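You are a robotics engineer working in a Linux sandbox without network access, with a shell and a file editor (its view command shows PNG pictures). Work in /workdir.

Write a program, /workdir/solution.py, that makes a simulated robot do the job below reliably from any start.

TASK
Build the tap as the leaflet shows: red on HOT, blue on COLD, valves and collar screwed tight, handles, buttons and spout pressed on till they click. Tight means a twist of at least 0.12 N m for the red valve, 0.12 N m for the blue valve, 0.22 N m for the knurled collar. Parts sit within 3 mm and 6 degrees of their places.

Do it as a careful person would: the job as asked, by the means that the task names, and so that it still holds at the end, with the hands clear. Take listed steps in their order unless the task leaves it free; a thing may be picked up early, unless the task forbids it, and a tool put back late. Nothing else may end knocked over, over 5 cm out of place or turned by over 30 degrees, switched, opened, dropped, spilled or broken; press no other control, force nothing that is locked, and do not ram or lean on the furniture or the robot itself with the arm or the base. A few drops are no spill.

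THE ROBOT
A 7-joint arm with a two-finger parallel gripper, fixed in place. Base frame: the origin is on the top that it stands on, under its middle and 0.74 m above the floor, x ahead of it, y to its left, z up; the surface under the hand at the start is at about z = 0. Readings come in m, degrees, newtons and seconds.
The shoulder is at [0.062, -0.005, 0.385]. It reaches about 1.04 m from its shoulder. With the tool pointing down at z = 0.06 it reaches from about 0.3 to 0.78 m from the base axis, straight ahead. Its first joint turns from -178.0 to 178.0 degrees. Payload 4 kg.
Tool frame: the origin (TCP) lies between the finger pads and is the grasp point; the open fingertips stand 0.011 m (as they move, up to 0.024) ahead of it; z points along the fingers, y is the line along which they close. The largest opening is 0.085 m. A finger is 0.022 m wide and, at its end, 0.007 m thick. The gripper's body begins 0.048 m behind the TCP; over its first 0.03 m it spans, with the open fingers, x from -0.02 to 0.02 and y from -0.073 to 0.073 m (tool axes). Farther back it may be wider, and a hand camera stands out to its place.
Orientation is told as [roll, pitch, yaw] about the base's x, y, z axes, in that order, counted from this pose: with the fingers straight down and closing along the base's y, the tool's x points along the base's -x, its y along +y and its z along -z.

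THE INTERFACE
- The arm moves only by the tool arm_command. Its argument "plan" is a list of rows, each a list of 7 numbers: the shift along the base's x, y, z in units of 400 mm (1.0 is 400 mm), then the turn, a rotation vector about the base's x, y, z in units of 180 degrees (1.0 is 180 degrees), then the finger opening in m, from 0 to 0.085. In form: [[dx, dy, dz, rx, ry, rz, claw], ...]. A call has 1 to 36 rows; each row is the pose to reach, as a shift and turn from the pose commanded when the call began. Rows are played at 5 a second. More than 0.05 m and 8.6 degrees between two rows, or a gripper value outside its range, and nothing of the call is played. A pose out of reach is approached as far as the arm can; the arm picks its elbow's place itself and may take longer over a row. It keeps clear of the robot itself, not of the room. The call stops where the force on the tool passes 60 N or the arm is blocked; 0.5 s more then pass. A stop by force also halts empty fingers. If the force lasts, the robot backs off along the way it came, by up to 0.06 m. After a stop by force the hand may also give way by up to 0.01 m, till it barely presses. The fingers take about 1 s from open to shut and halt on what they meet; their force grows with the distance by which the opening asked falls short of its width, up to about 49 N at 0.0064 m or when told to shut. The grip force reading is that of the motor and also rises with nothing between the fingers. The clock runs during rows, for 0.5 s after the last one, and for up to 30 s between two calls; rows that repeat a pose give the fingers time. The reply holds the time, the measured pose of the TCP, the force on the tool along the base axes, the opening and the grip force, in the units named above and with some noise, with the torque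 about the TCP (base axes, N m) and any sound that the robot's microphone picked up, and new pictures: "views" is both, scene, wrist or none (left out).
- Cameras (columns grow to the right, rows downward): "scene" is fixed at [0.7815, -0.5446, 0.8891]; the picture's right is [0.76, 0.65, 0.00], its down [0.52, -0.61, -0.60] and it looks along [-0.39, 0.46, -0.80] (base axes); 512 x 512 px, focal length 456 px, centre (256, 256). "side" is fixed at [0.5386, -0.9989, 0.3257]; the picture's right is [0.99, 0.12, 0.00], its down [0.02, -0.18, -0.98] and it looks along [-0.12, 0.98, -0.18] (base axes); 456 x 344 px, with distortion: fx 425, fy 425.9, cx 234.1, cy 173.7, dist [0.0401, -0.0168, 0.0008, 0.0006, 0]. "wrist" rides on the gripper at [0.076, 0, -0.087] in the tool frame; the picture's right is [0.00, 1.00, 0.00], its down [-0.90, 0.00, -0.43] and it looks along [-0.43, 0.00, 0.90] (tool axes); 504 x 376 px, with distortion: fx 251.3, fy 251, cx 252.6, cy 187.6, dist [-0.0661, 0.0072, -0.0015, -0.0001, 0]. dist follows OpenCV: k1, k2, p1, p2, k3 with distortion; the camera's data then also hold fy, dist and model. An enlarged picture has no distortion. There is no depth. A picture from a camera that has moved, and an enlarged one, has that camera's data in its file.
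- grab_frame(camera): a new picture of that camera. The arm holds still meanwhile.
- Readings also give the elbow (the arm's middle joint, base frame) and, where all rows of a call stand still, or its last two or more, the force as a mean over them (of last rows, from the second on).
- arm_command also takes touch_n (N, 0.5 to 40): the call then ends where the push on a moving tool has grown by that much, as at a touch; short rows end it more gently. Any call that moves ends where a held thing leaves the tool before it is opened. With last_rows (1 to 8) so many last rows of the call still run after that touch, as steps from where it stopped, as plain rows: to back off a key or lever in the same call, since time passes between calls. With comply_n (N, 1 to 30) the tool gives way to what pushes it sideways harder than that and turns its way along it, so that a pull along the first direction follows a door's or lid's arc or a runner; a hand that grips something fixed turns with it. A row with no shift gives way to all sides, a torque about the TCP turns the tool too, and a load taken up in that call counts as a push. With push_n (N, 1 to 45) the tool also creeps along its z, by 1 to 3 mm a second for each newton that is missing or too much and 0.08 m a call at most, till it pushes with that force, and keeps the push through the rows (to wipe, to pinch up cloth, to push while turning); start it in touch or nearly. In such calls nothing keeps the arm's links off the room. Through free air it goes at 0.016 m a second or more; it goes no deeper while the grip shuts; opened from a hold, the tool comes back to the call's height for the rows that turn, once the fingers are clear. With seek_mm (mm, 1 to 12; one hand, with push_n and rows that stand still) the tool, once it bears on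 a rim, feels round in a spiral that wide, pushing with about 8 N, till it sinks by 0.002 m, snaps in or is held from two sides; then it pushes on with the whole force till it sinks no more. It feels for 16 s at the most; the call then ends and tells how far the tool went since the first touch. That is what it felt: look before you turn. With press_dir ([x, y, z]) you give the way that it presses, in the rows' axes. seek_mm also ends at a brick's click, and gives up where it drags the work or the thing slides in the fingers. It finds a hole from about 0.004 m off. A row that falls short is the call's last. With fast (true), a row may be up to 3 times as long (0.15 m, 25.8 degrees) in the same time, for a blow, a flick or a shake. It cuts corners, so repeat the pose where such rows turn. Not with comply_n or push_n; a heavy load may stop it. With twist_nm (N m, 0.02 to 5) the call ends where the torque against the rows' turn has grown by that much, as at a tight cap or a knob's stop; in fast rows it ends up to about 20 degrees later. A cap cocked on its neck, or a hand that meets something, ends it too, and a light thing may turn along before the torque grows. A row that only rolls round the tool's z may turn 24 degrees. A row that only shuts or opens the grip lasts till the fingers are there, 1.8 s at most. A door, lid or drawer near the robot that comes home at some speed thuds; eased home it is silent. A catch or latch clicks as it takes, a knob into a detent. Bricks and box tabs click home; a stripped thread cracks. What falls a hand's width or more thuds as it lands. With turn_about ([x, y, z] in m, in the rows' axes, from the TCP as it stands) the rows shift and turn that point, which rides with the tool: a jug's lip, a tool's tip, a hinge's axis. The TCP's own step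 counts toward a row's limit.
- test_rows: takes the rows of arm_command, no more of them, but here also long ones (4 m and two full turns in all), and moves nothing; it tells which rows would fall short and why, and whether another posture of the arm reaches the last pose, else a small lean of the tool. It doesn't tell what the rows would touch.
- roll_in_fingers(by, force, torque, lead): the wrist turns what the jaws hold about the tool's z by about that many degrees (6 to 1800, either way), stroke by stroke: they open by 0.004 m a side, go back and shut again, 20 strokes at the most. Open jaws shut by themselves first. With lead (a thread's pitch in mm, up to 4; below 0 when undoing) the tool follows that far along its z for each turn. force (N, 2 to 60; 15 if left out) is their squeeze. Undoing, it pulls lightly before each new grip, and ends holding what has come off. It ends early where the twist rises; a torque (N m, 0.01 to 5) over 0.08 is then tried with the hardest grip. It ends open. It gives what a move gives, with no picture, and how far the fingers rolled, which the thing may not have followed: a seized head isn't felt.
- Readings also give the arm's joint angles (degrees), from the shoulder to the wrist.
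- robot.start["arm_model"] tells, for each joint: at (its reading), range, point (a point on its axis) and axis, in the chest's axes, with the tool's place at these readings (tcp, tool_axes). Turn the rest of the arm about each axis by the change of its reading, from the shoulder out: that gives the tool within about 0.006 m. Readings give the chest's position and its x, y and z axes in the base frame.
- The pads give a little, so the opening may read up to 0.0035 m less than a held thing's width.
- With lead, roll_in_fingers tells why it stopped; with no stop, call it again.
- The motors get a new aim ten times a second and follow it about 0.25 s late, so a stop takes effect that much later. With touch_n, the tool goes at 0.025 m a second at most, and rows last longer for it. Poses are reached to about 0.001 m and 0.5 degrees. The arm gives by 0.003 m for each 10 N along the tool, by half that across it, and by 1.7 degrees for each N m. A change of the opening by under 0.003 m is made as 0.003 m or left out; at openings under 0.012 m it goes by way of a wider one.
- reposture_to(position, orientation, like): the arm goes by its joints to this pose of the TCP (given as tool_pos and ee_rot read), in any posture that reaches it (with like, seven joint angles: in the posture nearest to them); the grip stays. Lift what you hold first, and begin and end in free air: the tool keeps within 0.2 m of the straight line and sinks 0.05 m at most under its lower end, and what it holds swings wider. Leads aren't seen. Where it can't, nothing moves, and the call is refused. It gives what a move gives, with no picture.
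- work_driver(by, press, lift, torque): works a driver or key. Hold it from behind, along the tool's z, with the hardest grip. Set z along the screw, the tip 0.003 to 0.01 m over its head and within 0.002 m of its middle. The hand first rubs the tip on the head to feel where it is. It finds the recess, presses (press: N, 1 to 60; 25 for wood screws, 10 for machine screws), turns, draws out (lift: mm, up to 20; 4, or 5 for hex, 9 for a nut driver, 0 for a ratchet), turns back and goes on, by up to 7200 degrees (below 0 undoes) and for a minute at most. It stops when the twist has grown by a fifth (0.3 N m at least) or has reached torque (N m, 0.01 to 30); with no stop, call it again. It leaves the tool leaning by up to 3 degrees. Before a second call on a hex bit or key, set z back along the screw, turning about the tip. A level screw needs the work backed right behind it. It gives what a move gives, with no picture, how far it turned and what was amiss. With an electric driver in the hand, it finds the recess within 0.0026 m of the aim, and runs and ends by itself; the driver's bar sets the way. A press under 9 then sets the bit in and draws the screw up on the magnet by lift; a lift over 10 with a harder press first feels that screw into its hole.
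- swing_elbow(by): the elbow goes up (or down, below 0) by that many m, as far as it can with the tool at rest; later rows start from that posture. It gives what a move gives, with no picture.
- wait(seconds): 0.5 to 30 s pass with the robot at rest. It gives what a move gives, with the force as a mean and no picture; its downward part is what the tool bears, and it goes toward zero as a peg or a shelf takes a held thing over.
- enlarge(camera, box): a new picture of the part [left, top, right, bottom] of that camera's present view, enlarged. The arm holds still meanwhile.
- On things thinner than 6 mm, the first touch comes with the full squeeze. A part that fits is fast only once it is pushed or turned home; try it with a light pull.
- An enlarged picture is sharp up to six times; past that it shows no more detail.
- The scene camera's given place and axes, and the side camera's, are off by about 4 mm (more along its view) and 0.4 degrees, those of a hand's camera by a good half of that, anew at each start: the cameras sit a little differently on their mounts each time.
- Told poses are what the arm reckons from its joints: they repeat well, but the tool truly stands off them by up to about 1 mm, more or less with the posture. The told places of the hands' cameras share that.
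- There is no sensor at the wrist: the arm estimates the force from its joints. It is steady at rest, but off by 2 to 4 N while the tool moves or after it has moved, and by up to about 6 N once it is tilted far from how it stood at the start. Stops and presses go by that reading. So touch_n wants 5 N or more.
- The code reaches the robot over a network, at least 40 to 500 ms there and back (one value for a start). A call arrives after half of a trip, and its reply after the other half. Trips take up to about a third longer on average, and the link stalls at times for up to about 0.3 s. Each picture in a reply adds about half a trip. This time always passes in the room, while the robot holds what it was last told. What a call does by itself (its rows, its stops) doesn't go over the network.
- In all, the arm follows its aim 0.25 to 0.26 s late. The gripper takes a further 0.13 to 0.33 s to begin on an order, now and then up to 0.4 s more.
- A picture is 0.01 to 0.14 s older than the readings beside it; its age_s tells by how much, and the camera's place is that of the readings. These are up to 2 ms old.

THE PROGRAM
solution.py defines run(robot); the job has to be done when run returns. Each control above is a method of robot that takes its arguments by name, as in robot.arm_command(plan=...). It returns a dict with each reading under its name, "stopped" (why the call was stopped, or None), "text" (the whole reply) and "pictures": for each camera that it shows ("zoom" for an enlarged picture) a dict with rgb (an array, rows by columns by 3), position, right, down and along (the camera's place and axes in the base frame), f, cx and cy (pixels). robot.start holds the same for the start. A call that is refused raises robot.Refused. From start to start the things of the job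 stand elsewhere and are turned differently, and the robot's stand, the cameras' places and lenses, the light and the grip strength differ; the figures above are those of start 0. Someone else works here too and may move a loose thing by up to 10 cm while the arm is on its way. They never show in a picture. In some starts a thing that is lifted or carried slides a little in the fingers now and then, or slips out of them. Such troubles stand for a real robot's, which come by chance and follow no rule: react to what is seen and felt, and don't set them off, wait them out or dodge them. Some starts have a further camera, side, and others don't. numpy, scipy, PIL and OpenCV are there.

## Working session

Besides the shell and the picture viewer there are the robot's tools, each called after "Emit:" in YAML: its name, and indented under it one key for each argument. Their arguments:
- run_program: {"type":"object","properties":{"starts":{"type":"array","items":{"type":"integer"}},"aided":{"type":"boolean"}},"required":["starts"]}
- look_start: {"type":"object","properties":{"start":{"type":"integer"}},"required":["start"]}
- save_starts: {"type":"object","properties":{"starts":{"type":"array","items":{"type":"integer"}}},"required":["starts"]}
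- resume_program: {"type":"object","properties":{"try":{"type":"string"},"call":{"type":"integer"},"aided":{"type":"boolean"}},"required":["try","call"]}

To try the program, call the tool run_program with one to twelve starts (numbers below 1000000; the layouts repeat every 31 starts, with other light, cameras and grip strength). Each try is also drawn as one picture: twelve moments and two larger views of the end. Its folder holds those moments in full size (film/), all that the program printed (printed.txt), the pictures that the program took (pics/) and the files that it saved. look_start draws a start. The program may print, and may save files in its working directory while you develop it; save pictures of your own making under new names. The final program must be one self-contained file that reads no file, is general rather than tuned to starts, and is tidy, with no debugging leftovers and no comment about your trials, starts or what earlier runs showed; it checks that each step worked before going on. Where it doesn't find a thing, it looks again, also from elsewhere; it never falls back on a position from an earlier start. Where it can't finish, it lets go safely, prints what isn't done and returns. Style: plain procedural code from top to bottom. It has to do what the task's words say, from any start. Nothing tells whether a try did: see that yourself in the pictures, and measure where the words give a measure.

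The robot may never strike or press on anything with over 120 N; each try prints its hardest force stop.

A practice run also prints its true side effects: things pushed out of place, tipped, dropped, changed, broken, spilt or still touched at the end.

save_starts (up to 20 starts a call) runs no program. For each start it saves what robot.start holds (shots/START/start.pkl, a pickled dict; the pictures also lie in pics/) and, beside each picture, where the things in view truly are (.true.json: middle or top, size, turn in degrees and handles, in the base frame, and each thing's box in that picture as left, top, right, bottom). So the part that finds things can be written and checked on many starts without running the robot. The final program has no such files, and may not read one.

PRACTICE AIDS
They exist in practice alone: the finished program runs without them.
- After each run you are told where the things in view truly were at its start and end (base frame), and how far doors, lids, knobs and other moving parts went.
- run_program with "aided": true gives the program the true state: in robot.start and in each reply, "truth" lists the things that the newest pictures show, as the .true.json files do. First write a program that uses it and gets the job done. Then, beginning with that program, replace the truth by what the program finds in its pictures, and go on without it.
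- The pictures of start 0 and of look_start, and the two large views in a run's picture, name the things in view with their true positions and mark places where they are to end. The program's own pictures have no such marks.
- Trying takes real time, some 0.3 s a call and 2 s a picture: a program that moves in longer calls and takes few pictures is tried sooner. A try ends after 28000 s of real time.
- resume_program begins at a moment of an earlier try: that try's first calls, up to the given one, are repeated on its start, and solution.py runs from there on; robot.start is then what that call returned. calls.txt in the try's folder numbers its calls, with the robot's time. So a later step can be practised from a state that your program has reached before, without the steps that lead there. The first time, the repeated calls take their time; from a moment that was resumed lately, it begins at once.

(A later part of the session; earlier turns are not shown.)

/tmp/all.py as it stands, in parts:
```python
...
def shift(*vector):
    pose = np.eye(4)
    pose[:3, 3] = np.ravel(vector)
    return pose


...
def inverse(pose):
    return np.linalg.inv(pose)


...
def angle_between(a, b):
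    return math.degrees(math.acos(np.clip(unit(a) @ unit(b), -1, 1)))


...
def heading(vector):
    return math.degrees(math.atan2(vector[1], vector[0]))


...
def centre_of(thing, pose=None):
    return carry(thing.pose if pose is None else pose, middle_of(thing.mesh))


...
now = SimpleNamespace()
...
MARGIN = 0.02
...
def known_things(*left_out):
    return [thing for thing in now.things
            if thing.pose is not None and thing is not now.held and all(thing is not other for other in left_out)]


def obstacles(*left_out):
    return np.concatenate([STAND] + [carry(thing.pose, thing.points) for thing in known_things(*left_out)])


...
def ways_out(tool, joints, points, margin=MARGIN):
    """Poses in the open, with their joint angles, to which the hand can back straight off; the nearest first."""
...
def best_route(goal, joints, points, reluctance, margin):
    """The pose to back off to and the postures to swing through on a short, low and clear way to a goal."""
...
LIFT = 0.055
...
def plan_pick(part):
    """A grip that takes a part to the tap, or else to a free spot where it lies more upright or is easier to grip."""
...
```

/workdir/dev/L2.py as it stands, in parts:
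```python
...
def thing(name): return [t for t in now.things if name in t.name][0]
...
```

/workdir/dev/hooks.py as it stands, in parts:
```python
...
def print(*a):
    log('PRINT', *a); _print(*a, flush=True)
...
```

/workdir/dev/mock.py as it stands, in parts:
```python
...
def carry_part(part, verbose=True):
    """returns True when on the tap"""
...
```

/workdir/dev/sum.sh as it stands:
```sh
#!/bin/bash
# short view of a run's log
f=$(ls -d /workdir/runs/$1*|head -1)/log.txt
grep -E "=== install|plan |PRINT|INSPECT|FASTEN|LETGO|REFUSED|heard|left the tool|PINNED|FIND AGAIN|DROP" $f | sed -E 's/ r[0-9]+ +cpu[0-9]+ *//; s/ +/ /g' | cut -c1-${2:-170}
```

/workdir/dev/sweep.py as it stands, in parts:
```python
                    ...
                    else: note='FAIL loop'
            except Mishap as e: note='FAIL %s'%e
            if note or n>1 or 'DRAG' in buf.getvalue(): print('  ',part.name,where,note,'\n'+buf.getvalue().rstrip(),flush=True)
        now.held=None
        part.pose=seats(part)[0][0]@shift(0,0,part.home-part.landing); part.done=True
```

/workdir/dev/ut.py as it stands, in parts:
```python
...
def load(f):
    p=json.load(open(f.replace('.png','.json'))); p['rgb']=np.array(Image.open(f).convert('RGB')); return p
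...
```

Emit:
run_program:
  starts: [149,150,151,152,153,154,167,117,112,109,110,111]

```text
start 149: the program ran to its end; ended at 1133 s after 411 calls; force stops 0; side effects: none; picture: runs/056_start149/film.png
truly, at the start (base frame, m): valve shroud middle [0.7, 0.343, 0.01], turned -176.0 degrees; valve shroud middle [0.669, 0.053, 0.01], turned -53.0 degrees; white spout liner middle [0.801, 0.271, 0.016], turned 108.0 degrees; red valve middle [0.497, -0.012, 0.012], turned -70.0 degrees; red cross handle middle [0.492, 0.231, 0.011], turned -142.0 degrees; red index button middle [0.679, 0.459, 0.008], turned -66.0 degrees; blue valve middle [0.535, -0.124, 0.012], turned 28.0 degrees; blue cross handle middle [0.8, 0.44, 0.011], turned 33.0 degrees; blue index button middle [0.681, 0.246, 0.008], turned -61.0 degrees; knurled collar middle [0.721, 0.101, 0.012], turned -167.0 degrees; swan neck spout middle [0.349, -0.066, 0.081], turned 45.0 degrees; leaflet middle [0.382, 0.357, 0.133], turned 39.0 degrees
truly, at the end (base frame, m): valve shroud middle [0.587, 0.178, 0.08], turned 155.0 degrees; valve shroud middle [0.46, 0.05, 0.08], turned -10.0 degrees; white spout liner middle [0.524, 0.114, 0.075], turned 62.0 degrees; red valve middle [0.46, 0.05, 0.078], turned -14.0 degrees; red cross handle middle [0.46, 0.05, 0.104], turned -135.0 degrees; red index button middle [0.46, 0.05, 0.118], turned -134.0 degrees; blue valve middle [0.587, 0.177, 0.078], turned 0.0 degrees; blue cross handle middle [0.587, 0.177, 0.104], turned -45.0 degrees; blue index button middle [0.587, 0.177, 0.118], turned 48.0 degrees; knurled collar middle [0.523, 0.113, 0.083], turned 158.0 degrees; swan neck spout middle [0.559, 0.078, 0.131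], turned 45.0 degrees; leaflet middle [0.382, 0.357, 0.133], turned 39.0 degrees
liner: stopped in row 2: the held thing left the tool; the commanded pose is now the measured one
The tap is built.
real 866

start 150: the program ran to its end; ended at 1142 s after 452 calls; force stops 0; side effects: none; picture: runs/056_start150/film.png
truly, at the start (base frame, m): valve shroud middle [0.456, -0.155, 0.01], turned -56.0 degrees; valve shroud middle [0.405, -0.098, 0.01], turned 102.0 degrees; white spout liner middle [0.449, 0.095, 0.016], turned 7.0 degrees; red valve middle [0.37, -0.208, 0.012], turned 94.0 degrees; red cross handle middle [0.694, -0.439, 0.011], turned -171.0 degrees; red index button middle [0.691, -0.261, 0.008], turned 35.0 degrees; blue valve middle [0.59, -0.052, 0.012], turned 18.0 degrees; blue cross handle middle [0.698, -0.064, 0.011], turned 39.0 degrees; blue index button middle [0.693, -0.323, 0.008], turned -99.0 degrees; knurled collar middle [0.547, -0.211, 0.012], turned 12.0 degrees; swan neck spout middle [0.323, 0.111, 0.081], turned -45.0 degrees; leaflet middle [0.754, 0.101, 0.133], turned -43.0 degrees
truly, at the end (base frame, m): valve shroud middle [0.439, 0.0, 0.08], turned -25.0 degrees; valve shroud middle [0.566, -0.128, 0.08], turned 145.0 degrees; white spout liner middle [0.502, -0.064, 0.076], turned 18.0 degrees; red valve middle [0.438, 0.0, 0.078], turned 149.0 degrees; red cross handle middle [0.438, 0.0, 0.104], turned 135.0 degrees; red index button middle [0.438, 0.0, 0.118], turned 133.0 degrees; blue valve middle [0.566, -0.127, 0.078], turned -119.0 degrees; blue cross handle middle [0.566, -0.127, 0.104], turned 45.0 degrees; blue index button middle [0.566, -0.127, 0.118], turned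 -43.0 degrees; knurled collar middle [0.502, -0.064, 0.083], turned 32.0 degrees; swan neck spout middle [0.467, -0.099, 0.131], turned -45.0 degrees; leaflet middle [0.754, 0.101, 0.133], turned -43.0 degrees
blue valve on COLD: stopped in row 3: the held thing left the tool; the commanded pose is now the measured one
blue valve on COLD: it slipped out of the fingers
blue valve on COLD: stopped in row 3: the held thing left the tool; the commanded pose is now the measured one
blue valve on COLD: it slipped out of the fingers
blue valve on COLD: it is not where it was
spout: stopped in row 3: the held thing left the tool; the commanded pose is now the measured one
spout: it slipped out of the fingers
The tap is built.
real 920

start 151: the program ran to its end; ended at 1104 s after 449 calls; force stops 0; side effects: none; picture: runs/056_start151/film.png
truly, at the start (base frame, m): valve shroud middle [0.774, -0.101, 0.01], turned -138.0 degrees; valve shroud middle [0.751, -0.214, 0.01], turned 157.0 degrees; white spout liner middle [0.417, 0.191, 0.016], turned 69.0 degrees; red valve middle [0.325, -0.054, 0.012], turned -96.0 degrees; red cross handle middle [0.502, -0.171, 0.011], turned 91.0 degrees; red index button middle [0.17, -0.053, 0.008], turned 60.0 degrees; blue valve middle [0.458, 0.116, 0.012], turned 137.0 degrees; blue cross handle middle [0.592, -0.264, 0.011], turned -22.0 degrees; blue index button middle [0.526, -0.362, 0.008], turned 132.0 degrees; knurled collar middle [0.318, -0.295, 0.012], turned -6.0 degrees; swan neck spout middle [0.252, 0.182, 0.081], turned -45.0 degrees; leaflet middle [0.6, 0.213, 0.133], turned -44.0 degrees
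truly, at the end (base frame, m): valve shroud middle [0.495, -0.057, 0.08], turned -165.0 degrees; valve shroud middle [0.368, 0.07, 0.08], turned -104.0 degrees; white spout liner middle [0.432, 0.007, 0.076], turned 57.0 degrees; red valve middle [0.368, 0.071, 0.078], turned -1.0 degrees; red cross handle middle [0.368, 0.071, 0.104], turned 135.0 degrees; red index button middle [0.368, 0.071, 0.118], turned 134.0 degrees; blue valve middle [0.495, -0.056, 0.078], turned 132.0 degrees; blue cross handle middle [0.495, -0.056, 0.104], turned -45.0 degrees; blue index button middle [0.495, -0.056, 0.118], turned -45.0 degrees; knurled collar middle [0.431, 0.007, 0.083], turned 2.0 degrees; swan neck spout middle [0.396, -0.028, 0.131], turned -45.0 degrees; leaflet middle [0.6, 0.213, 0.133], turned -44.0 degrees
red valve on HOT: it is not where it was
blue valve on COLD: stopped in row 3: the held thing left the tool; the commanded pose is now the measured one
blue valve on COLD: it slipped out of the fingers
The tap is built.
real 940

start 152: the program ran to its end; ended at 1209 s after 538 calls; force stops 0; side effects: none; picture: runs/056_start152/film.png
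truly, at the start (base frame, m): valve shroud middle [0.862, 0.22, 0.01], turned 104.0 degrees; valve shroud middle [0.791, 0.041, 0.01], turned -101.0 degrees; white spout liner middle [0.547, -0.05, 0.016], turned 121.0 degrees; red valve middle [0.482, 0.243, 0.012], turned 104.0 degrees; red cross handle middle [0.761, 0.255, 0.011], turned 24.0 degrees; red index button middle [0.348, 0.068, 0.008], turned -124.0 degrees; blue valve middle [0.244, -0.142, 0.012], turned 140.0 degrees; blue cross handle middle [0.568, 0.073, 0.011], turned -147.0 degrees; blue index button middle [0.511, 0.302, 0.008], turned 58.0 degrees; knurled collar middle [0.645, 0.362, 0.012], turned -165.0 degrees; swan neck spout middle [0.313, -0.03, 0.081], turned 45.0 degrees; leaflet middle [0.397, 0.424, 0.133], turned 57.0 degrees
truly, at the end (base frame, m): valve shroud middle [0.425, 0.085, 0.08], turned -179.0 degrees; valve shroud middle [0.552, 0.213, 0.08], turned -101.0 degrees; white spout liner middle [0.488, 0.149, 0.075], turned 153.0 degrees; red cross handle middle [0.424, 0.085, 0.104], turned -45.0 degrees; red index button middle [0.424, 0.085, 0.118], turned -134.0 degrees; blue valve middle [0.551, 0.212, 0.078], turned -134.0 degrees; blue cross handle middle [0.551, 0.212, 0.104], turned -135.0 degrees; blue index button middle [0.551, 0.212, 0.118], turned 45.0 degrees; knurled collar middle [0.488, 0.149, 0.083], turned 160.0 degrees; swan neck spout middle [0.523, 0.113, 0.131], turned 45.0 degrees; leaflet middle [0.397, 0.424, 0.133], turned 57.0 degrees
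red valve on HOT: it is not where it was
blue button on COLD: it does not sit right
The tap is built.
real 1102

start 153: the program ran to its end; ended at 1123 s after 434 calls; force stops 0; side effects: none; picture: runs/056_start153/film.png
truly, at the start (base frame, m): valve shroud middle [0.594, -0.344, 0.01], turned 110.0 degrees; valve shroud middle [0.621, -0.426, 0.01], turned 171.0 degrees; white spout liner middle [0.597, -0.204, 0.016], turned 84.0 degrees; red valve middle [0.308, -0.16, 0.012], turned -38.0 degrees; red cross handle middle [0.758, -0.424, 0.011], turned 59.0 degrees; red index button middle [0.319, -0.32, 0.008], turned -82.0 degrees; blue valve middle [0.261, -0.171, 0.012], turned 77.0 degrees; blue cross handle middle [0.417, -0.118, 0.011], turned 67.0 degrees; blue index button middle [0.343, -0.428, 0.008], turned -104.0 degrees; knurled collar middle [0.695, -0.309, 0.012], turned -148.0 degrees; swan neck spout middle [0.15, -0.243, 0.081], turned 0.0 degrees
truly, at the end (base frame, m): valve shroud middle [0.31, -0.241, 0.08], turned 134.0 degrees; valve shroud middle [0.489, -0.24, 0.08], turned 155.0 degrees; white spout liner middle [0.4, -0.24, 0.076], turned 51.0 degrees; red valve middle [0.31, -0.24, 0.078], turned -75.0 degrees; red cross handle middle [0.31, -0.24, 0.104], turned 0.0 degrees; red index button middle [0.31, -0.24, 0.118], turned -1.0 degrees; blue valve middle [0.49, -0.24, 0.078], turned -180.0 degrees; blue cross handle middle [0.49, -0.24, 0.104], turned 90.0 degrees; blue index button middle [0.49, -0.24, 0.118], turned -1.0 degrees; knurled collar middle [0.4, -0.24, 0.083], turned 132.0 degrees; swan neck spout middle [0.4, -0.29, 0.131], turned 0.0 degrees; leaflet middle [0.409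, 0.06, 0.133], turned 7.0 degrees
The tap is built.
real 915

start 154: the program ran to its end; ended at 872 s after 378 calls; force stops 0; side effects: none; picture: runs/056_start154/film.png
truly, at the start (base frame, m): valve shroud middle [0.654, -0.23, 0.01], turned -136.0 degrees; valve shroud middle [0.6, -0.357, 0.01], turned -124.0 degrees; white spout liner middle [0.296, -0.408, 0.016], turned 80.0 degrees; red valve middle [0.379, -0.381, 0.012], turned -169.0 degrees; red cross handle middle [0.506, -0.418, 0.011], turned 146.0 degrees; red index button middle [0.342, -0.159, 0.008], turned 81.0 degrees; blue valve middle [0.011, -0.338, 0.012], turned -52.0 degrees; blue cross handle middle [0.733, -0.21, 0.011], turned -168.0 degrees; blue index button middle [0.725, -0.463, 0.008], turned -49.0 degrees; knurled collar middle [0.511, -0.517, 0.012], turned 47.0 degrees; swan neck spout middle [0.1, -0.243, 0.081], turned 0.0 degrees; leaflet middle [0.485, -0.012, 0.133], turned 0.0 degrees
truly, at the end (base frame, m): valve shroud middle [0.26, -0.241, 0.08], turned -117.0 degrees; valve shroud middle [0.44, -0.24, 0.08], turned -138.0 degrees; white spout liner middle [0.35, -0.24, 0.076], turned 116.0 degrees; red valve middle [0.26, -0.24, 0.078], turned 136.0 degrees; red cross handle middle [0.26, -0.24, 0.104], turned 180.0 degrees; red index button middle [0.26, -0.24, 0.118], turned 1.0 degrees; blue valve middle [0.44, -0.24, 0.078], turned 105.0 degrees; blue cross handle middle [0.44, -0.24, 0.104], turned 180.0 degrees; blue index button middle [0.44, -0.24, 0.118], turned -2.0 degrees; knurled collar middle [0.35, -0.24, 0.083], turned -15.0 degrees; swan neck spout middle [0.35, -0.29, 0.131], turned 0.0 degrees; leaflet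 middle [0.485, -0.012, 0.133], turned 0.0 degrees
blue handle on COLD: it is not where it was
The tap is built.
real 719

start 167: the program ran to its end; ended at 938 s after 375 calls; force stops 0; side effects: none; picture: runs/056_start167/film.png
truly, at the start (base frame, m): valve shroud middle [0.595, 0.32, 0.01], turned -88.0 degrees; valve shroud middle [0.808, -0.028, 0.01], turned 50.0 degrees; white spout liner middle [0.542, 0.142, 0.016], turned -149.0 degrees; red valve middle [0.408, 0.163, 0.012], turned 43.0 degrees; red cross handle middle [0.755, 0.11, 0.011], turned 4.0 degrees; red index button middle [0.407, -0.043, 0.008], turned 101.0 degrees; blue valve middle [0.415, 0.336, 0.012], turned 103.0 degrees; blue cross handle middle [0.679, 0.312, 0.011], turned 37.0 degrees; blue index button middle [0.862, 0.156, 0.008], turned 32.0 degrees; knurled collar middle [0.653, 0.013, 0.012], turned -176.0 degrees; swan neck spout middle [0.35, 0.207, 0.081], turned 0.0 degrees; leaflet middle [0.677, 0.482, 0.133], turned -3.0 degrees
truly, at the end (base frame, m): valve shroud middle [0.691, 0.21, 0.08], turned -106.0 degrees; valve shroud middle [0.51, 0.21, 0.08], turned 45.0 degrees; white spout liner middle [0.6, 0.21, 0.076], turned -155.0 degrees; red valve middle [0.51, 0.21, 0.078], turned 150.0 degrees; red cross handle middle [0.51, 0.21, 0.104], turned 0.0 degrees; red index button middle [0.51, 0.21, 0.118], turned 179.0 degrees; blue valve middle [0.69, 0.21, 0.078], turned 45.0 degrees; blue cross handle middle [0.69, 0.21, 0.104], turned -1.0 degrees; blue index button middle [0.69, 0.21, 0.118], turned -2.0 degrees; knurled collar middle [0.6, 0.21, 0.083], turned -144.0 degrees; swan neck spout middle [0.6, 0.16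, 0.131], turned 0.0 degrees; leaflet middle [0.677, 0.482, 0.133], turned -3.0 degrees
The tap is built.
real 713

start 117: the program ran to its end; ended at 1024 s after 412 calls; force stops 0; side effects: none; picture: runs/056_start117/film.png
truly, at the start (base frame, m): valve shroud middle [0.357, 0.077, 0.01], turned -64.0 degrees; valve shroud middle [0.176, 0.429, 0.01], turned -24.0 degrees; white spout liner middle [0.393, 0.567, 0.016], turned -47.0 degrees; red valve middle [0.116, 0.56, 0.012], turned 17.0 degrees; red cross handle middle [0.422, 0.447, 0.011], turned -131.0 degrees; red index button middle [0.124, 0.675, 0.008], turned -52.0 degrees; blue valve middle [0.237, 0.558, 0.012], turned 144.0 degrees; blue cross handle middle [0.321, 0.247, 0.011], turned -96.0 degrees; blue index button middle [0.237, 0.361, 0.008], turned -155.0 degrees; knurled collar middle [0.038, 0.47, 0.012], turned -87.0 degrees; swan neck spout middle [0.307, 0.75, 0.081], turned -90.0 degrees
truly, at the end (base frame, m): valve shroud middle [0.311, 0.41, 0.08], turned -77.0 degrees; valve shroud middle [0.311, 0.59, 0.08], turned -51.0 degrees; red valve middle [0.31, 0.59, 0.078], turned 120.0 degrees; red cross handle middle [0.31, 0.59, 0.104], turned -90.0 degrees; red index button middle [0.31, 0.59, 0.118], turned -92.0 degrees; blue valve middle [0.31, 0.41, 0.078], turned 63.0 degrees; blue cross handle middle [0.31, 0.41, 0.104], turned -90.0 degrees; blue index button middle [0.31, 0.41, 0.118], turned -87.0 degrees; knurled collar middle [0.31, 0.5, 0.083], turned -138.0 degrees; swan neck spout middle [0.26, 0.501, 0.131], turned -91.0 degrees; leaflet middle [0.609, 0.415, 0.133], turned -99.0 degrees
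The tap is built.
real 802

start 112: the program ran to its end; ended at 933 s after 416 calls; force stops 0; side effects: none; picture: runs/056_start112/film.png
truly, at the start (base frame, m): valve shroud middle [0.63, -0.246, 0.01], turned 153.0 degrees; valve shroud middle [0.279, -0.219, 0.01], turned 14.0 degrees; white spout liner middle [0.428, 0.1, 0.016], turned 81.0 degrees; red valve middle [0.516, -0.174, 0.012], turned 59.0 degrees; red cross handle middle [0.747, -0.172, 0.011], turned -30.0 degrees; red index button middle [0.617, -0.072, 0.008], turned 101.0 degrees; blue valve middle [0.438, -0.127, 0.012], turned 24.0 degrees; blue cross handle middle [0.725, -0.285, 0.011], turned 48.0 degrees; blue index button middle [0.716, -0.383, 0.008], turned 134.0 degrees; knurled collar middle [0.464, -0.272, 0.012], turned -31.0 degrees; swan neck spout middle [0.323, 0.111, 0.081], turned -45.0 degrees; leaflet middle [0.599, 0.166, 0.133], turned -44.0 degrees
truly, at the end (base frame, m): valve shroud middle [0.439, 0.0, 0.08], turned -141.0 degrees; valve shroud middle [0.566, -0.127, 0.08], turned 60.0 degrees; white spout liner middle [0.502, -0.064, 0.075], turned 30.0 degrees; red valve middle [0.438, 0.0, 0.078], turned 135.0 degrees; red cross handle middle [0.438, 0.0, 0.104], turned -45.0 degrees; red index button middle [0.438, 0.0, 0.118], turned 134.0 degrees; blue valve middle [0.566, -0.127, 0.078], turned 135.0 degrees; blue cross handle middle [0.566, -0.127, 0.104], turned 45.0 degrees; blue index button middle [0.566, -0.127, 0.118], turned -45.0 degrees; knurled collar middle [0.502, -0.064, 0.083], turned 8.0 degrees; swan neck spout middle [0.467, -0.099, 0.131], turned -45.0 degrees; leaflet middle [0.599, 0.166, 0.133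], turned -44.0 degrees
red valve on HOT: it is not where it was
blue valve on COLD: stopped in row 3: the held thing left the tool; the commanded pose is now the measured one
blue valve on COLD: it slipped out of the fingers
blue valve on COLD: stopped in row 3: the held thing left the tool; the commanded pose is now the measured one
blue valve on COLD: it slipped out of the fingers
blue valve on COLD: stopped in row 1: the held thing left the tool; the commanded pose is now the measured one
The tap is built.
real 804

start 109: the program ran to its end; ended at 912 s after 382 calls; force stops 0; side effects: none; picture: runs/056_start109/film.png
truly, at the start (base frame, m): valve shroud middle [0.579, 0.326, 0.01], turned -111.0 degrees; valve shroud middle [0.781, 0.459, 0.01], turned 21.0 degrees; white spout liner middle [0.293, 0.154, 0.016], turned -20.0 degrees; red valve middle [0.592, -0.073, 0.012], turned 147.0 degrees; red cross handle middle [0.454, 0.23, 0.011], turned -99.0 degrees; red index button middle [0.709, 0.181, 0.008], turned 115.0 degrees; blue valve middle [0.507, -0.087, 0.012], turned -157.0 degrees; blue cross handle middle [0.612, 0.089, 0.011], turned 57.0 degrees; blue index button middle [0.592, 0.158, 0.008], turned 157.0 degrees; knurled collar middle [0.666, 0.365, 0.012], turned 80.0 degrees; swan neck spout middle [0.313, -0.031, 0.081], turned 45.0 degrees; leaflet middle [0.288, 0.353, 0.133], turned 43.0 degrees
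truly, at the end (base frame, m): valve shroud middle [0.552, 0.213, 0.08], turned -141.0 degrees; valve shroud middle [0.425, 0.085, 0.08], turned 89.0 degrees; white spout liner middle [0.488, 0.149, 0.075], turned -3.0 degrees; red valve middle [0.424, 0.085, 0.078], turned -180.0 degrees; red cross handle middle [0.424, 0.085, 0.104], turned -135.0 degrees; red index button middle [0.424, 0.085, 0.118], turned 44.0 degrees; blue valve middle [0.552, 0.212, 0.078], turned 160.0 degrees; blue cross handle middle [0.552, 0.212, 0.104], turned 44.0 degrees; blue index button middle [0.552, 0.212, 0.118], turned 43.0 degrees; knurled collar middle [0.488, 0.148, 0.083], turned 120.0 degrees; swan neck spout middle [0.523, 0.113, 0.131], turned 45.0 degrees; leaflet middle [0.288, 0.353, 0.133], turned 43.0 degrees
The tap is built.
real 720

start 110: the program ran to its end; ended at 857 s after 398 calls; force stops 0; side effects: none; picture: runs/056_start110/film.png
truly, at the start (base frame, m): valve shroud middle [0.572, 0.279, 0.01], turned 75.0 degrees; valve shroud middle [0.456, 0.295, 0.01], turned -176.0 degrees; white spout liner middle [0.696, 0.022, 0.016], turned -32.0 degrees; red valve middle [0.426, 0.138, 0.012], turned 62.0 degrees; red cross handle middle [0.788, 0.267, 0.011], turned -26.0 degrees; red index button middle [0.344, 0.34, 0.008], turned -74.0 degrees; blue valve middle [0.364, -0.002, 0.012], turned 94.0 degrees; blue cross handle middle [0.613, 0.093, 0.011], turned -35.0 degrees; blue index button middle [0.832, 0.078, 0.008], turned -138.0 degrees; knurled collar middle [0.727, 0.1, 0.012], turned -173.0 degrees; swan neck spout middle [0.25, 0.207, 0.081], turned 0.0 degrees; leaflet middle [0.506, 0.478, 0.133],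 turned 0.0 degrees
truly, at the end (base frame, m): valve shroud middle [0.591, 0.21, 0.08], turned 72.0 degrees; valve shroud middle [0.41, 0.21, 0.08], turned -166.0 degrees; white spout liner middle [0.5, 0.21, 0.076], turned -30.0 degrees; red valve middle [0.41, 0.21, 0.078], turned -120.0 degrees; red cross handle middle [0.41, 0.21, 0.104], turned 0.0 degrees; red index button middle [0.41, 0.21, 0.118], turned 1.0 degrees; blue valve middle [0.59, 0.21, 0.078], turned 134.0 degrees; blue cross handle middle [0.59, 0.21, 0.104], turned 0.0 degrees; blue index button middle [0.59, 0.21, 0.118], turned 2.0 degrees; knurled collar middle [0.5, 0.21, 0.083], turned 163.0 degrees; swan neck spout middle [0.5, 0.16, 0.131], turned 0.0 degrees; leaflet middle [0.506, 0.478, 0.133], turned 0.0 degrees
red valve on HOT: the held thing left the tool; the commanded pose is now the measured one
red valve on HOT: it slipped out of the fingers
The tap is built.
real 704

start 111: the program ran to its end; ended at 939 s after 423 calls; force stops 0; side effects: none; picture: runs/056_start111/film.png
truly, at the start (base frame, m): valve shroud middle [0.503, 0.459, 0.01], turned 86.0 degrees; valve shroud middle [0.372, 0.402, 0.01], turned 20.0 degrees; white spout liner middle [0.498, 0.162, 0.016], turned -142.0 degrees; red valve middle [0.247, 0.392, 0.012], turned 148.0 degrees; red cross handle middle [0.721, 0.062, 0.011], turned -43.0 degrees; red index button middle [0.479, 0.11, 0.008], turned 149.0 degrees; blue valve middle [0.398, 0.209, 0.012], turned -107.0 degrees; blue cross handle middle [0.653, 0.247, 0.011], turned -71.0 degrees; blue index button middle [0.776, 0.201, 0.008], turned -167.0 degrees; knurled collar middle [0.57, 0.149, 0.012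], turned 49.0 degrees; swan neck spout middle [0.15, 0.307, 0.081], turned 0.0 degrees
truly, at the end (base frame, m): valve shroud middle [0.49, 0.309, 0.08], turned 93.0 degrees; valve shroud middle [0.31, 0.31, 0.08], turned -25.0 degrees; white spout liner middle [0.4, 0.31, 0.076], turned -137.0 degrees; red valve middle [0.31, 0.31, 0.078], turned 89.0 degrees; red cross handle middle [0.31, 0.31, 0.104], turned 0.0 degrees; red index button middle [0.31, 0.31, 0.118], turned -179.0 degrees; blue valve middle [0.49, 0.31, 0.078], turned 179.0 degrees; blue cross handle middle [0.49, 0.31, 0.104], turned -90.0 degrees; blue index button middle [0.49, 0.31, 0.118], turned -1.0 degrees; knurled collar middle [0.4, 0.31, 0.083], turned 51.0 degrees; swan neck spout middle [0.401, 0.26, 0.131], turned 1.0 degrees; leaflet middle [0.362, 0.618, 0.133], turned 0.0 degrees
red valve on HOT: the held thing left the tool; the commanded pose is now the measured one
red valve on HOT: it slipped out of the fingers
The tap is built.
real 825
```

```bash
cd /workdir; pgrep -fa sweep.py | cut -c1-60; for s in 1 2 3; do echo "--- sweep $s"; grep -c '^==' /tmp/sw_$s.txt; grep -v '^==' /tmp/sw_$s.txt | cut -c1-170 | head -50; done
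```

```text
--- sweep 1
28
   red button on HOT [0.348 0.069 0.008]  
red button on HOT    plan 50.1s DRAG 40/0.0 [-19.  46.   0.]
red button on HOT    plan  0.5s route 0.1s  pick 15/-0.3 w19 put 15/-0.3 cost 2.0 top 176 end 176 len 122
   red button on HOT [0.349 0.068 0.007]  
red button on HOT    plan 63.6s DRAG 40/0.0 [  0. 100.   0.]
red button on HOT    plan  1.1s route 0.5s  pick 15/-0.3 w19 put 15/-0.3 cost 2.3 top 176 end 176 len 157
   red valve on HOT [ 0.515 -0.173  0.011]  
red valve on HOT     plan  1.9s DRAG 0/0.0 [ 35. -35.   0.]
red valve on HOT     plan  0.7s route 19.9s  pick 30/-0.5 w8 put 60/0.9 cost 5.7 top 236 end 156 len 896
   blue valve on COLD [0.787 0.099 0.013]  
blue valve on COLD   plan  1.8s DRAG 20/-0.0 [-35.  35.   0.]
blue valve on COLD   plan  6.9s route 3.1s DETOUR (77.6 -170.2 12.1 | yaw -80.2 tilt 90.2) pick 15/0.3 w56 put 15/0.3 cost 0.9 top 174 end 83 len 611
blue valve on COLD   plan  0.5s route 0.9s  pick 30/0.5 w28 put 60/-0.9 cost 5.2 top 181 end 141 len 254
   unknown red valve on HOT
--- sweep 2
28
   red button on HOT [0.35  0.07  0.007]  
red button on HOT    plan 22.5s DRAG 40/0.0 [-19.  46.   0.]
red button on HOT    plan  0.6s route 0.1s  pick 15/-0.3 w19 put 15/-0.3 cost 2.0 top 176 end 176 len 120
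   blue valve on COLD [0.788 0.1   0.012]  
blue valve on COLD   plan  4.1s DRAG 20/-0.0 [-35.  35.   0.]
blue valve on COLD   plan 13.4s route 5.1s DETOUR (77.6 -170.2 12.1 | yaw -80.2 tilt 90.1) pick 15/0.3 w56 put 15/0.3 cost 0.9 top 174 end 83 len 612
blue valve on COLD   plan  0.9s route 1.6s  pick 30/0.5 w28 put 60/-0.9 cost 5.2 top 181 end 141 len 255
   unknown red valve on HOT
--- sweep 3
28
   red button on HOT [0.339 0.023 0.008]  
red button on HOT    plan 34.9s DRAG 20/0.0 [39. 92.  0.]
red button on HOT    plan  0.7s route 0.2s  pick 15/-0.3 w19 put 15/-0.3 cost 2.0 top 176 end 176 len 128
   red button on HOT [ 0.649 -0.353  0.009]  
red button on HOT    plan 22.0s DRAG 20/0.0 [  1. 100.   0.]
red button on HOT    plan  0.8s route 0.3s  pick 15/0.3 w19 put 15/0.3 cost 2.3 top 176 end 176 len 153
   shroud on COLD [ 0.169 -0.251  0.01 ] FAIL there is no clear way for the arm 

   red valve on HOT [0.167 0.088 0.012]  
red valve on HOT     plan  5.3s DRAG 40/-0.6 [-19. -46.   0.]
red valve on HOT     plan 14.5s route 2.5s DETOUR (-176.1 -235.0 12.3 | yaw 111.0 tilt 90.5) pick 60/0.9 w19 put 60/0.9 cost 3.6 top 123 end 84 len 388
red valve on HOT     plan  1.5s route 1.6s  pick 30/-0.5 w28 put 60/0.9 cost 5.0 top 181 end 141 len 318
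   unknown red valve on HOT
```

```bash
cd /workdir; for s in 150 112 110 111 152; do echo "=== $s"; dev/sum.sh 056_start$s 200 | grep -E "PRINT|PINNED|heard: (thud|pop)|thud|left the tool|REFUSED" | cut -c1-200; done
```

```text
=== 150
[ 286 c99 ] . arm_c 3 (24.8 85.7 164.7 | yaw -27.1 tilt 30.5) w0.0 F [ 1.6 2.9 -0.8] J [ 15 45 -1 98 46 46 -122] >> heard: thud | stopped in row 3: the held thing left the tool; the commanded pose is 
[ 286 c99 ] PRINT blue valve on COLD: stopped in row 3: the held thing left the tool; the commanded pose is now the measured one
[ 286 c99 ] PRINT blue valve on COLD: it slipped out of the fingers
[ 307 c109] PINNED blue valve on COLD (array([ 4.2, 93. , 13.2]), '(-22.3 101.2 9.4 | yaw 72.8 tilt 82.1)') 
[ 330 c118] . arm_c 3 (16.6 89.6 84.9 | yaw -17.3 tilt 29.8) w0.0 F [ 0.9 -1.2 -1.4] J [-14 64 0 70 -24 69 -35] >> stopped in row 3: the held thing left the tool; the commanded pose is now the measure
[ 330 c118] PRINT blue valve on COLD: stopped in row 3: the held thing left the tool; the commanded pose is now the measured one
[ 330 c118] PRINT blue valve on COLD: it slipped out of the fingers
[ 351 c131] PINNED blue valve on COLD (array([ 10. , 139.4, 12.9]), '(-17.8 138.7 9.1 | yaw 91.4 tilt 82.3)') 
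[ 366 c135] PRINT blue valve on COLD: it is not where it was
[ 389 c145] PINNED blue valve on COLD (array([-51.1, 134. , 12.8]), '(-78.0 127.3 9.1 | yaw 104.1 tilt 82.5)') 
[1053 c409] . arm_c 3 (-249.9 45.2 176.4 | yaw 90.2 tilt 15.3) w0.0 F [ 1.3 1.3 -0.6] J [ 30 33 0 113 6 49 11] >> stopped in row 3: the held thing left the tool; the commanded pose is now the measured
[1053 c409] PRINT spout: stopped in row 3: the held thing left the tool; the commanded pose is now the measured one
[1053 c409] PRINT spout: it slipped out of the fingers
[1079 c420] PINNED spout (array([-249.3, -2.4, 79. ]), '(-249.8 51.9 4.4 | yaw 0.9 tilt 2.8)') 
[1141 c452] PRINT The tap is built.
[1141 c452] PRINT real 920
=== 112
[ 70 c46 ] PRINT red valve on HOT: it is not where it was
[ 87 c56 ] PINNED red valve on HOT (array([ 68.2, -160.9, 13.2]), '(44.2 -174.8 9.6 | yaw 120.1 tilt 82.5)') 
[ 271 c101] . arm_c 3 (12.0 -95.6 83.6 | yaw -20.8 tilt 29.3) w0.0 F [ 2.2 -1.8 -0.5] J [-31 57 1 90 -19 60 -20] >> stopped in row 3: the held thing left the tool; the commanded pose is now the measur
[ 271 c101] PRINT blue valve on COLD: stopped in row 3: the held thing left the tool; the commanded pose is now the measured one
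[ 271 c101] PRINT blue valve on COLD: it slipped out of the fingers
[ 286 c112] PINNED blue valve on COLD (array([ 25.1, -99.2, 11.8]), '(0.2 -86.3 11.8 | yaw 62.7 tilt 90.1)') 
[ 304 c120] . arm_c 3 (37.0 -105.2 83.4 | yaw -27.4 tilt 29.8) w0.0 F [-0.9 -1.2 -0.6] J [-35 58 0 87 -20 61 -23] >> stopped in row 3: the held thing left the tool; the commanded pose is now the measu
[ 304 c120] PRINT blue valve on COLD: stopped in row 3: the held thing left the tool; the commanded pose is now the measured one
[ 304 c120] PRINT blue valve on COLD: it slipped out of the fingers
[ 305 c121] . arm_c 2 (37.2 -105.1 114.7 | yaw -27.4 tilt 29.7) w0.0 F [-0.3 -0.1 -1.1] J [-35 54 0 87 -20 64 -24] >> stopped in row 1: the held thing left the tool; the commanded pose is now the meas
[ 305 c121] PRINT blue valve on COLD: stopped in row 1: the held thing left the tool; the commanded pose is now the measured one
[ 319 c131] PINNED blue valve on COLD (array([ 50.7, -111.7, 12.3]), '(27.2 -96.5 12.3 | yaw 57.3 tilt 90.0)') 
[ 933 c416] PRINT The tap is built.
[ 933 c416] PRINT real 804
=== 110
[ 78 c55 ] . repos 0 (94.1 -228.7 96.4 | yaw 55.6 tilt 24.0) w0.0 F [ 2.1 -1.6 0.3] J [ -7 46 -1 114 67 -8 -9] >> stopped: the held thing left the tool; the commanded pose is now the measured one
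[ 78 c55 ] PRINT red valve on HOT: the held thing left the tool; the commanded pose is now the measured one
[ 78 c55 ] PRINT red valve on HOT: it slipped out of the fingers
[ 94 c66 ] PINNED red valve on HOT (array([ 114.7, -240.2, 11.6]), '(111.2 -267.9 12.0 | yaw 172.7 tilt 90.8)') 
[ 857 c398] PRINT The tap is built.
[ 857 c398] PRINT real 704
=== 111
[ 80 c54 ] . repos 0 (196.7 130.3 162.1 | yaw 34.3 tilt 38.7) w0.0 F [ 1. -2.1 2.4] J [39 49 0 95 -4 -3 -1] >> stopped: the held thing left the tool; the commanded pose is now the measured one
[ 80 c54 ] PRINT red valve on HOT: the held thing left the tool; the commanded pose is now the measured one
[ 80 c54 ] PRINT red valve on HOT: it slipped out of the fingers
[ 97 c64 ] PINNED red valve on HOT (array([218.1, 152.5, 12.7]), '(192.7 141.1 9.3 | yaw 114.2 tilt 82.9)') 
[ 149 c86 ] PINNED red valve on HOT (array([ 174.5, -274.7, 13. ]), '(163.2 -249.4 9.3 | yaw 24.1 tilt 82.4)') 
[ 679 c302] REFUSED [ 26. 53. 1. 83. 122. -22. -70.] it found no way there; nothing moved
[ 939 c422] PRINT The tap is built.
[ 939 c422] PRINT real 825
=== 152
[ 76 c54 ] PRINT red valve on HOT: it is not where it was
[ 87 c63 ] PINNED red valve on HOT (array([10.2, 94.6, 12.8]), '(-13.6 108.8 8.9 | yaw 59.2 tilt 82.1)') 
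[ 340 c126] PINNED blue valve on COLD (array([-199.6, -274.2, 12.5]), '(-222.5 -290.3 12.6 | yaw 125.1 tilt 90.2)') 
[ 715 c289] PINNED red button on HOT (array([-155.1, 50.4, 8.4]), '(-155.3 44.7 2.8 | yaw 173.8 tilt 45.1)') 
[ 755 c306] PINNED red button on HOT (array([-155.7, 73. , 7.5]), '(-155.8 73.0 15.5 | yaw -39.5 tilt 179.7)') 
[ 820 c335] PINNED red button on HOT (array([ 0. , -127.3, 9.1]), '(-7.9 -128.1 9.1 | yaw 96.3 tilt 90.0)') 
[ 880 c363] PINNED red button on HOT (array([ 0.7, -126.1, 7.7]), '(0.7 -126.1 -0.3 | yaw -50.6 tilt 0.2)') 
[ 957 c417] PRINT blue button on COLD: it does not sit right
[1209 c538] PRINT The tap is built.
[1209 c538] PRINT real 1102
```

```bash
cd /workdir; grep -B3 "FAIL" /tmp/sw_3.txt | cut -c1-120; grep -B1 "unknown" /tmp/sw_1.txt; python - <<'E'
s=open('/workdir/dev/sweep.py').read()
s=s.replace("""            except Mishap as e: note='FAIL %s'%e
""","""            except Mishap as e:
                import traceback; note='FAIL %s %s'%(e,[(f.name,f.lineno) for f in traceback.extract_tb(e.__traceback__)[1:]])
                pickle.dump(dict(vars(now)),open('/tmp/swfail_%s_%s_%d.pkl'%(r,part.name.replace(' ',''),seed),'wb'))
                for rep in range(4):
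                    now.repeats=rep; now.held=None
                    try:
                        with contextlib.redirect_stdout(buf): carry_part(part)
                        note+=' recovered at %d'%rep; break
                    except Mishap as e: pass
                now.repeats=0
""")
open('/workdir/dev/sweep.py','w').write(s)
E
R=$(ls -d runs/05[1-3]_* | xargs -n1 basename | tr '\n' ' '); R2=$(ls -d runs/056_* | xargs -n1 basename | tr '\n' ' ')
(nice python dev/sweep.py 3 0.1 $R > /tmp/sw_3.txt 2>&1 &) ; timeout 570 nice python dev/sweep.py 4 0.1 $R2 2>&1 | cut -c1-220
```

```text
== 052_start132
== 052_start133
== 052_start134
   shroud on COLD [ 0.169 -0.251  0.01 ] FAIL there is no clear way for the arm 
== 053_start147
   unknown red valve on HOT
== 056_start109
== 056_start110
== 056_start111
== 056_start112
== 056_start117
== 056_start149
== 056_start150
== 056_start151
== 056_start152
== 056_start153
== 056_start154
== 056_start167
```

```bash
cd /workdir; grep -E "KNOWN|find_in|red valve|PINNED" runs/053_start147/log.txt | head -40 | cut -c1-170; sleep 300; grep -A4 FAIL /tmp/sw_3.txt | cut -c1-300; grep -c '^==' /tmp/sw_3.txt
```

```text
[   0 c2   r9    cpu3  ]   find_in scene missing: []
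[   0 c5   r15   cpu4  ]   find_in scene missing: []
[  45 c39  r81   cpu14 ]     like scene red valve on HOT 0.15 (-5.4 -229.8 11.3 | yaw -98.2 tilt 88.1)
[  45 c40  r82   cpu14 ]     like scene red valve on HOT 0.35 (-247.3 -117.9 12.5 | yaw -10.2 tilt 91.1)
[  45 c44  r90   cpu15 ]   find_in scene missing: ['red valve on HOT']
[  61 c47  r94   cpu15 ]   find_in wrist missing: ['red valve on HOT']
[  61 c49  r96   cpu16 ]     like scene red valve on HOT 0.36 (-247.1 -118.0 12.6 | yaw -10.2 tilt 91.2)
[  61 c49  r96   cpu16 ]   find_in scene missing: ['red valve on HOT']
[  66 c52  r98   cpu16 ]   find_in wrist missing: ['red valve on HOT']
[  70 c55  r102  cpu16 ]   find_in wrist missing: ['red valve on HOT']
[  70 c57  r104  cpu16 ]     like scene red valve on HOT 0.34 (-249.0 -116.7 11.0 | yaw -6.6 tilt 88.0)
[  70 c57  r104  cpu16 ]   find_in scene missing: ['red valve on HOT']
[  74 c61  r109  cpu17 ]     like wrist red valve on HOT 0.21 (-244.7 -120.1 14.5 | yaw -27.7 tilt 95.8)
[  74 c61  r109  cpu17 ]   find_in wrist missing: ['red valve on HOT']
[  79 c64  r112  cpu17 ]   find_in wrist missing: ['red valve on HOT']
[  79 c66  r115  cpu18 ]     like scene red valve on HOT 0.37 (-246.4 -121.7 13.6 | yaw -12.7 tilt 93.2)
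[  79 c66  r115  cpu18 ]   find_in scene missing: ['red valve on HOT']
[  86 c70  r119  cpu18 ]   find_in wrist missing: ['red valve on HOT']
[  86 c70  r119  cpu18 ]   KNOWN tap (array([ 0.5038, -0.064 ,  0.041 ]), -45.1, '(0.0 -0.0 0.0 | yaw -0.0 tilt 0.0)')
[  86 c70  r119  cpu18 ]   KNOWN leaflet (array([0.6097, 0.1532, 0.1312]), -46.7, '(-79.0 228.3 0.0 | yaw -1.6 tilt 0.1)')
[  86 c70  r119  cpu18 ]   KNOWN rack (array([ 0.2964, -0.0322,  0.0076]), 134.9, '(-168.9 -124.4 -0.4 | yaw -180.0 tilt 0.6)')
[  86 c70  r119  cpu18 ]   KNOWN holder (array([0.3629, 0.1517, 0.016 ]), -45.0, '(-252.2 52.4 0.0 | yaw 0.1 tilt 0.0)')
[  86 c70  r119  cpu18 ]   KNOWN red valve on HOT None
[  86 c70  r119  cpu18 ]   KNOWN blue valve on COLD (array([0.4848, 0.0843, 0.0122]), -137.9, '(-90.5 89.8 12.3 | yaw -92.8 tilt 90.1)')
[  86 c70  r119  cpu18 ]   KNOWN shroud on HOT (array([ 0.4964, -0.1977,  0.0094]), -6.8, '(89.4 -99.5 -0.6 | yaw 38.3 tilt 1.1)')
[  86 c70  r119  cpu18 ]   KNOWN shroud on COLD (array([ 0.4683, -0.131 ,  0.0097]), 5.9, '(22.4 -72.3 -0.3 | yaw 51.0 tilt 0.8)')
[  86 c70  r119  cpu18 ]   KNOWN red handle on HOT (array([ 0.5895, -0.3078,  0.0107]), 69.5, '(233.2 -111.4 -0.3 | yaw 114.6 tilt 0.4)')
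[  86 c70  r119  cpu18 ]   KNOWN blue handle on COLD (array([ 0.8756, -0.2185,  0.0112]), 40.5, '(371.9 154.3 0.2 | yaw 85.6 tilt 0.4)')
[  86 c70  r119  cpu18 ]   KNOWN red button on HOT (array([ 0.3303, -0.2129,  0.0079]), 5.8, '(-17.0 -228.0 -0.1 | yaw 50.9 tilt 0.2)')
[  86 c70  r119  cpu18 ]   KNOWN blue button on COLD (array([ 0.6945, -0.3479,  0.008 ]), -0.1, '(335.7 -65.3 -0.0 | yaw 45.0 tilt 0.3)')
[  86 c70  r119  cpu18 ]   KNOWN liner (array([ 0.7001, -0.2611,  0.0149]), 3.8, '(278.1 0.1 -0.7 | yaw 48.9 tilt 1.0)')
[  86 c70  r119  cpu18 ]   KNOWN collar (array([ 0.763 , -0.4315,  0.0121]), -5.2, '(443.2 -75.6 0.0 | yaw 39.9 tilt 1.4)')
[  86 c70  r119  cpu18 ]   KNOWN spout (array([0.3238, 0.1124, 0.0781]), -45.0, '(-252.2 52.4 4.3 | yaw 0.1 tilt 3.6)')
[  86 c70  r119  cpu18 ] === install red valve on HOT
[  88 c71  r120  cpu18 ]   FIND AGAIN red valve on HOT
[  88 c73  r122  cpu18 ]   PIN red valve on HOT [-257. -144.   12.]
[ 110 c81  r185  cpu30 ]     like wrist red valve on HOT 0.71 (-238.0 -121.9 20.3 | yaw -29.7 tilt 106.8)
[ 110 c81  r185  cpu30 ]     like wrist red valve on HOT 0.17 (-251.6 -152.9 11.7 | yaw 153.9 tilt 90.2)
[ 110 c81  r186  cpu30 ]     like wrist red valve on HOT 0.15 (-268.3 -140.6 12.9 | yaw 88.9 tilt 90.8)
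[ 110 c81  r186  cpu30 ]     like wrist red valve on HOT 0.09 (-245.7 -151.4 11.9 | yaw -165.2 tilt 88.9)
   shroud on COLD [ 0.169 -0.251  0.01 ] FAIL there is no clear way for the arm [('carry_part', 23), ('travel', 965)] 

== 052_start135
   red valve on HOT [0.167 0.088 0.012]  
red valve on HOT     plan  5.1s DRAG 40/-0.6 [-19. -46.   0.]
17
```

```bash
cd /workdir; sed -n 23p dev/mock.py; ls /tmp/swfail*; cat > /tmp/g2.py <<'E'
exec(open('/workdir/dev/mock.py').read().split("if __name__")[0])
vars(now).update(pickle.load(open(glob.glob('/tmp/swfail_052_start134*')[0],'rb')))
part=thing('shroud on COLD')
for t in known_things(): print(t.name,np.round(centre_of(t),3),round(heading(t.pose[:,0])))
print(now.joints, now.tool)
for rep in (0,1,2,3,5,7):
    now.repeats=rep; now.held=None
    g=plan_pick(part); T=shift(LIFT*g.way)@part.pose@inverse(g.hold); now.width=now.opening=g.opening
    pts=obstacles()
    print(rep,np.round(g.joints),'tilt %.0f'%angle_between(T[:3,2],-Z),'outs',[(np.round(p[:3,3]-T[:3,3],2),np.round(j)) for p,j in ways_out(T,g.joints,pts)],'from',len(list(ways_out(now.tool,now.joints,pts))))
    t=time.time(); print('   route',[best_route(T,g.joints,pts,2,m) is not None for m in (MARGIN,MARGIN/2)],round(time.time()-t,1))
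E
python /tmp/g2.py
```

```text
    travel(shift(LIFT*g.way)@T,g.joints); now.tool=now.aim=lifted(T,LIFT); now.joints=nearest_posture(now.joints,now.tool)
/tmp/swfail_052_start134_shroudonCOLD_3.pkl
tap [ 0.558 -0.29   0.041] 135
leaflet [ 0.338 -0.46   0.13 ] 131
rack [ 0.767 -0.321  0.007] 135
holder [ 0.7   -0.502  0.016] 135
red valve on HOT [ 0.622 -0.353  0.078] 135
blue valve on COLD [ 0.494 -0.226  0.078] 135
shroud on HOT [ 0.622 -0.353  0.08 ] 135
shroud on COLD [ 0.169 -0.251  0.01 ] -5
red handle on HOT [ 0.71  -0.074  0.01 ] 41
blue handle on COLD [ 0.54  -0.089  0.012] 17
red button on HOT [ 0.853 -0.134  0.008] 6
blue button on COLD [0.334 0.077 0.008] 6
liner [ 0.629 -0.244  0.015] 2
collar [ 0.4   -0.021  0.012] 7
spout [ 0.737 -0.464  0.079] 135
[-32.5015  50.7585   0.      76.1813  -1.1927  37.8063   3.6201] [[ 0.8377 -0.4958  0.2288  0.6175]
 [-0.4783 -0.8684 -0.1306 -0.3505]
 [ 0.2635  0.     -0.9647  0.1635]
 [ 0.      0.      0.      1.    ]]
0 [-84.  42.   0. 141.  82. -15.  12.] tilt 15 outs [(array([-0.02,  0.  ,  0.03]), array([-89.,  35.,   0., 141., 113., -16., -15.]))] from 5
   route [False, False] 77.0
1 [-84.  42.   0. 141.  82. -15.  12.] tilt 15 outs [(array([-0.02,  0.  ,  0.03]), array([-89.,  35.,   0., 141., 113., -16., -15.]))] from 5
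   route [False, False] 46.0
2 [-84.  42.   0. 141.  82. -15.  12.] tilt 15 outs [(array([-0.02,  0.  ,  0.03]), array([-89.,  35.,   0., 141., 113., -16., -15.]))] from 5
   route [False, False] 86.1
3 [-84.  42.   0. 141.  82. -15.  12.] tilt 15 outs [(array([-0.02,  0.  ,  0.03]), array([-89.,  35.,   0., 141., 113., -16., -15.]))] from 5
   route [False, False] 55.6
5 [-84.  42.   0. 141.  85. -15.  10.] tilt 15 outs [(array([-0.02,  0.  ,  0.03]), array([-89.,  35.,   0., 141., 115., -16., -17.]))] from 5
   route [False, False] 48.7
7 [-85.  42.   0. 141.  83. -15.  12.] tilt 15 outs [(array([-0.02,  0.  ,  0.03]), array([-90.,  35.,   0., 141., 114., -16., -15.]))] from 5
   route [False, True] 94.0
```

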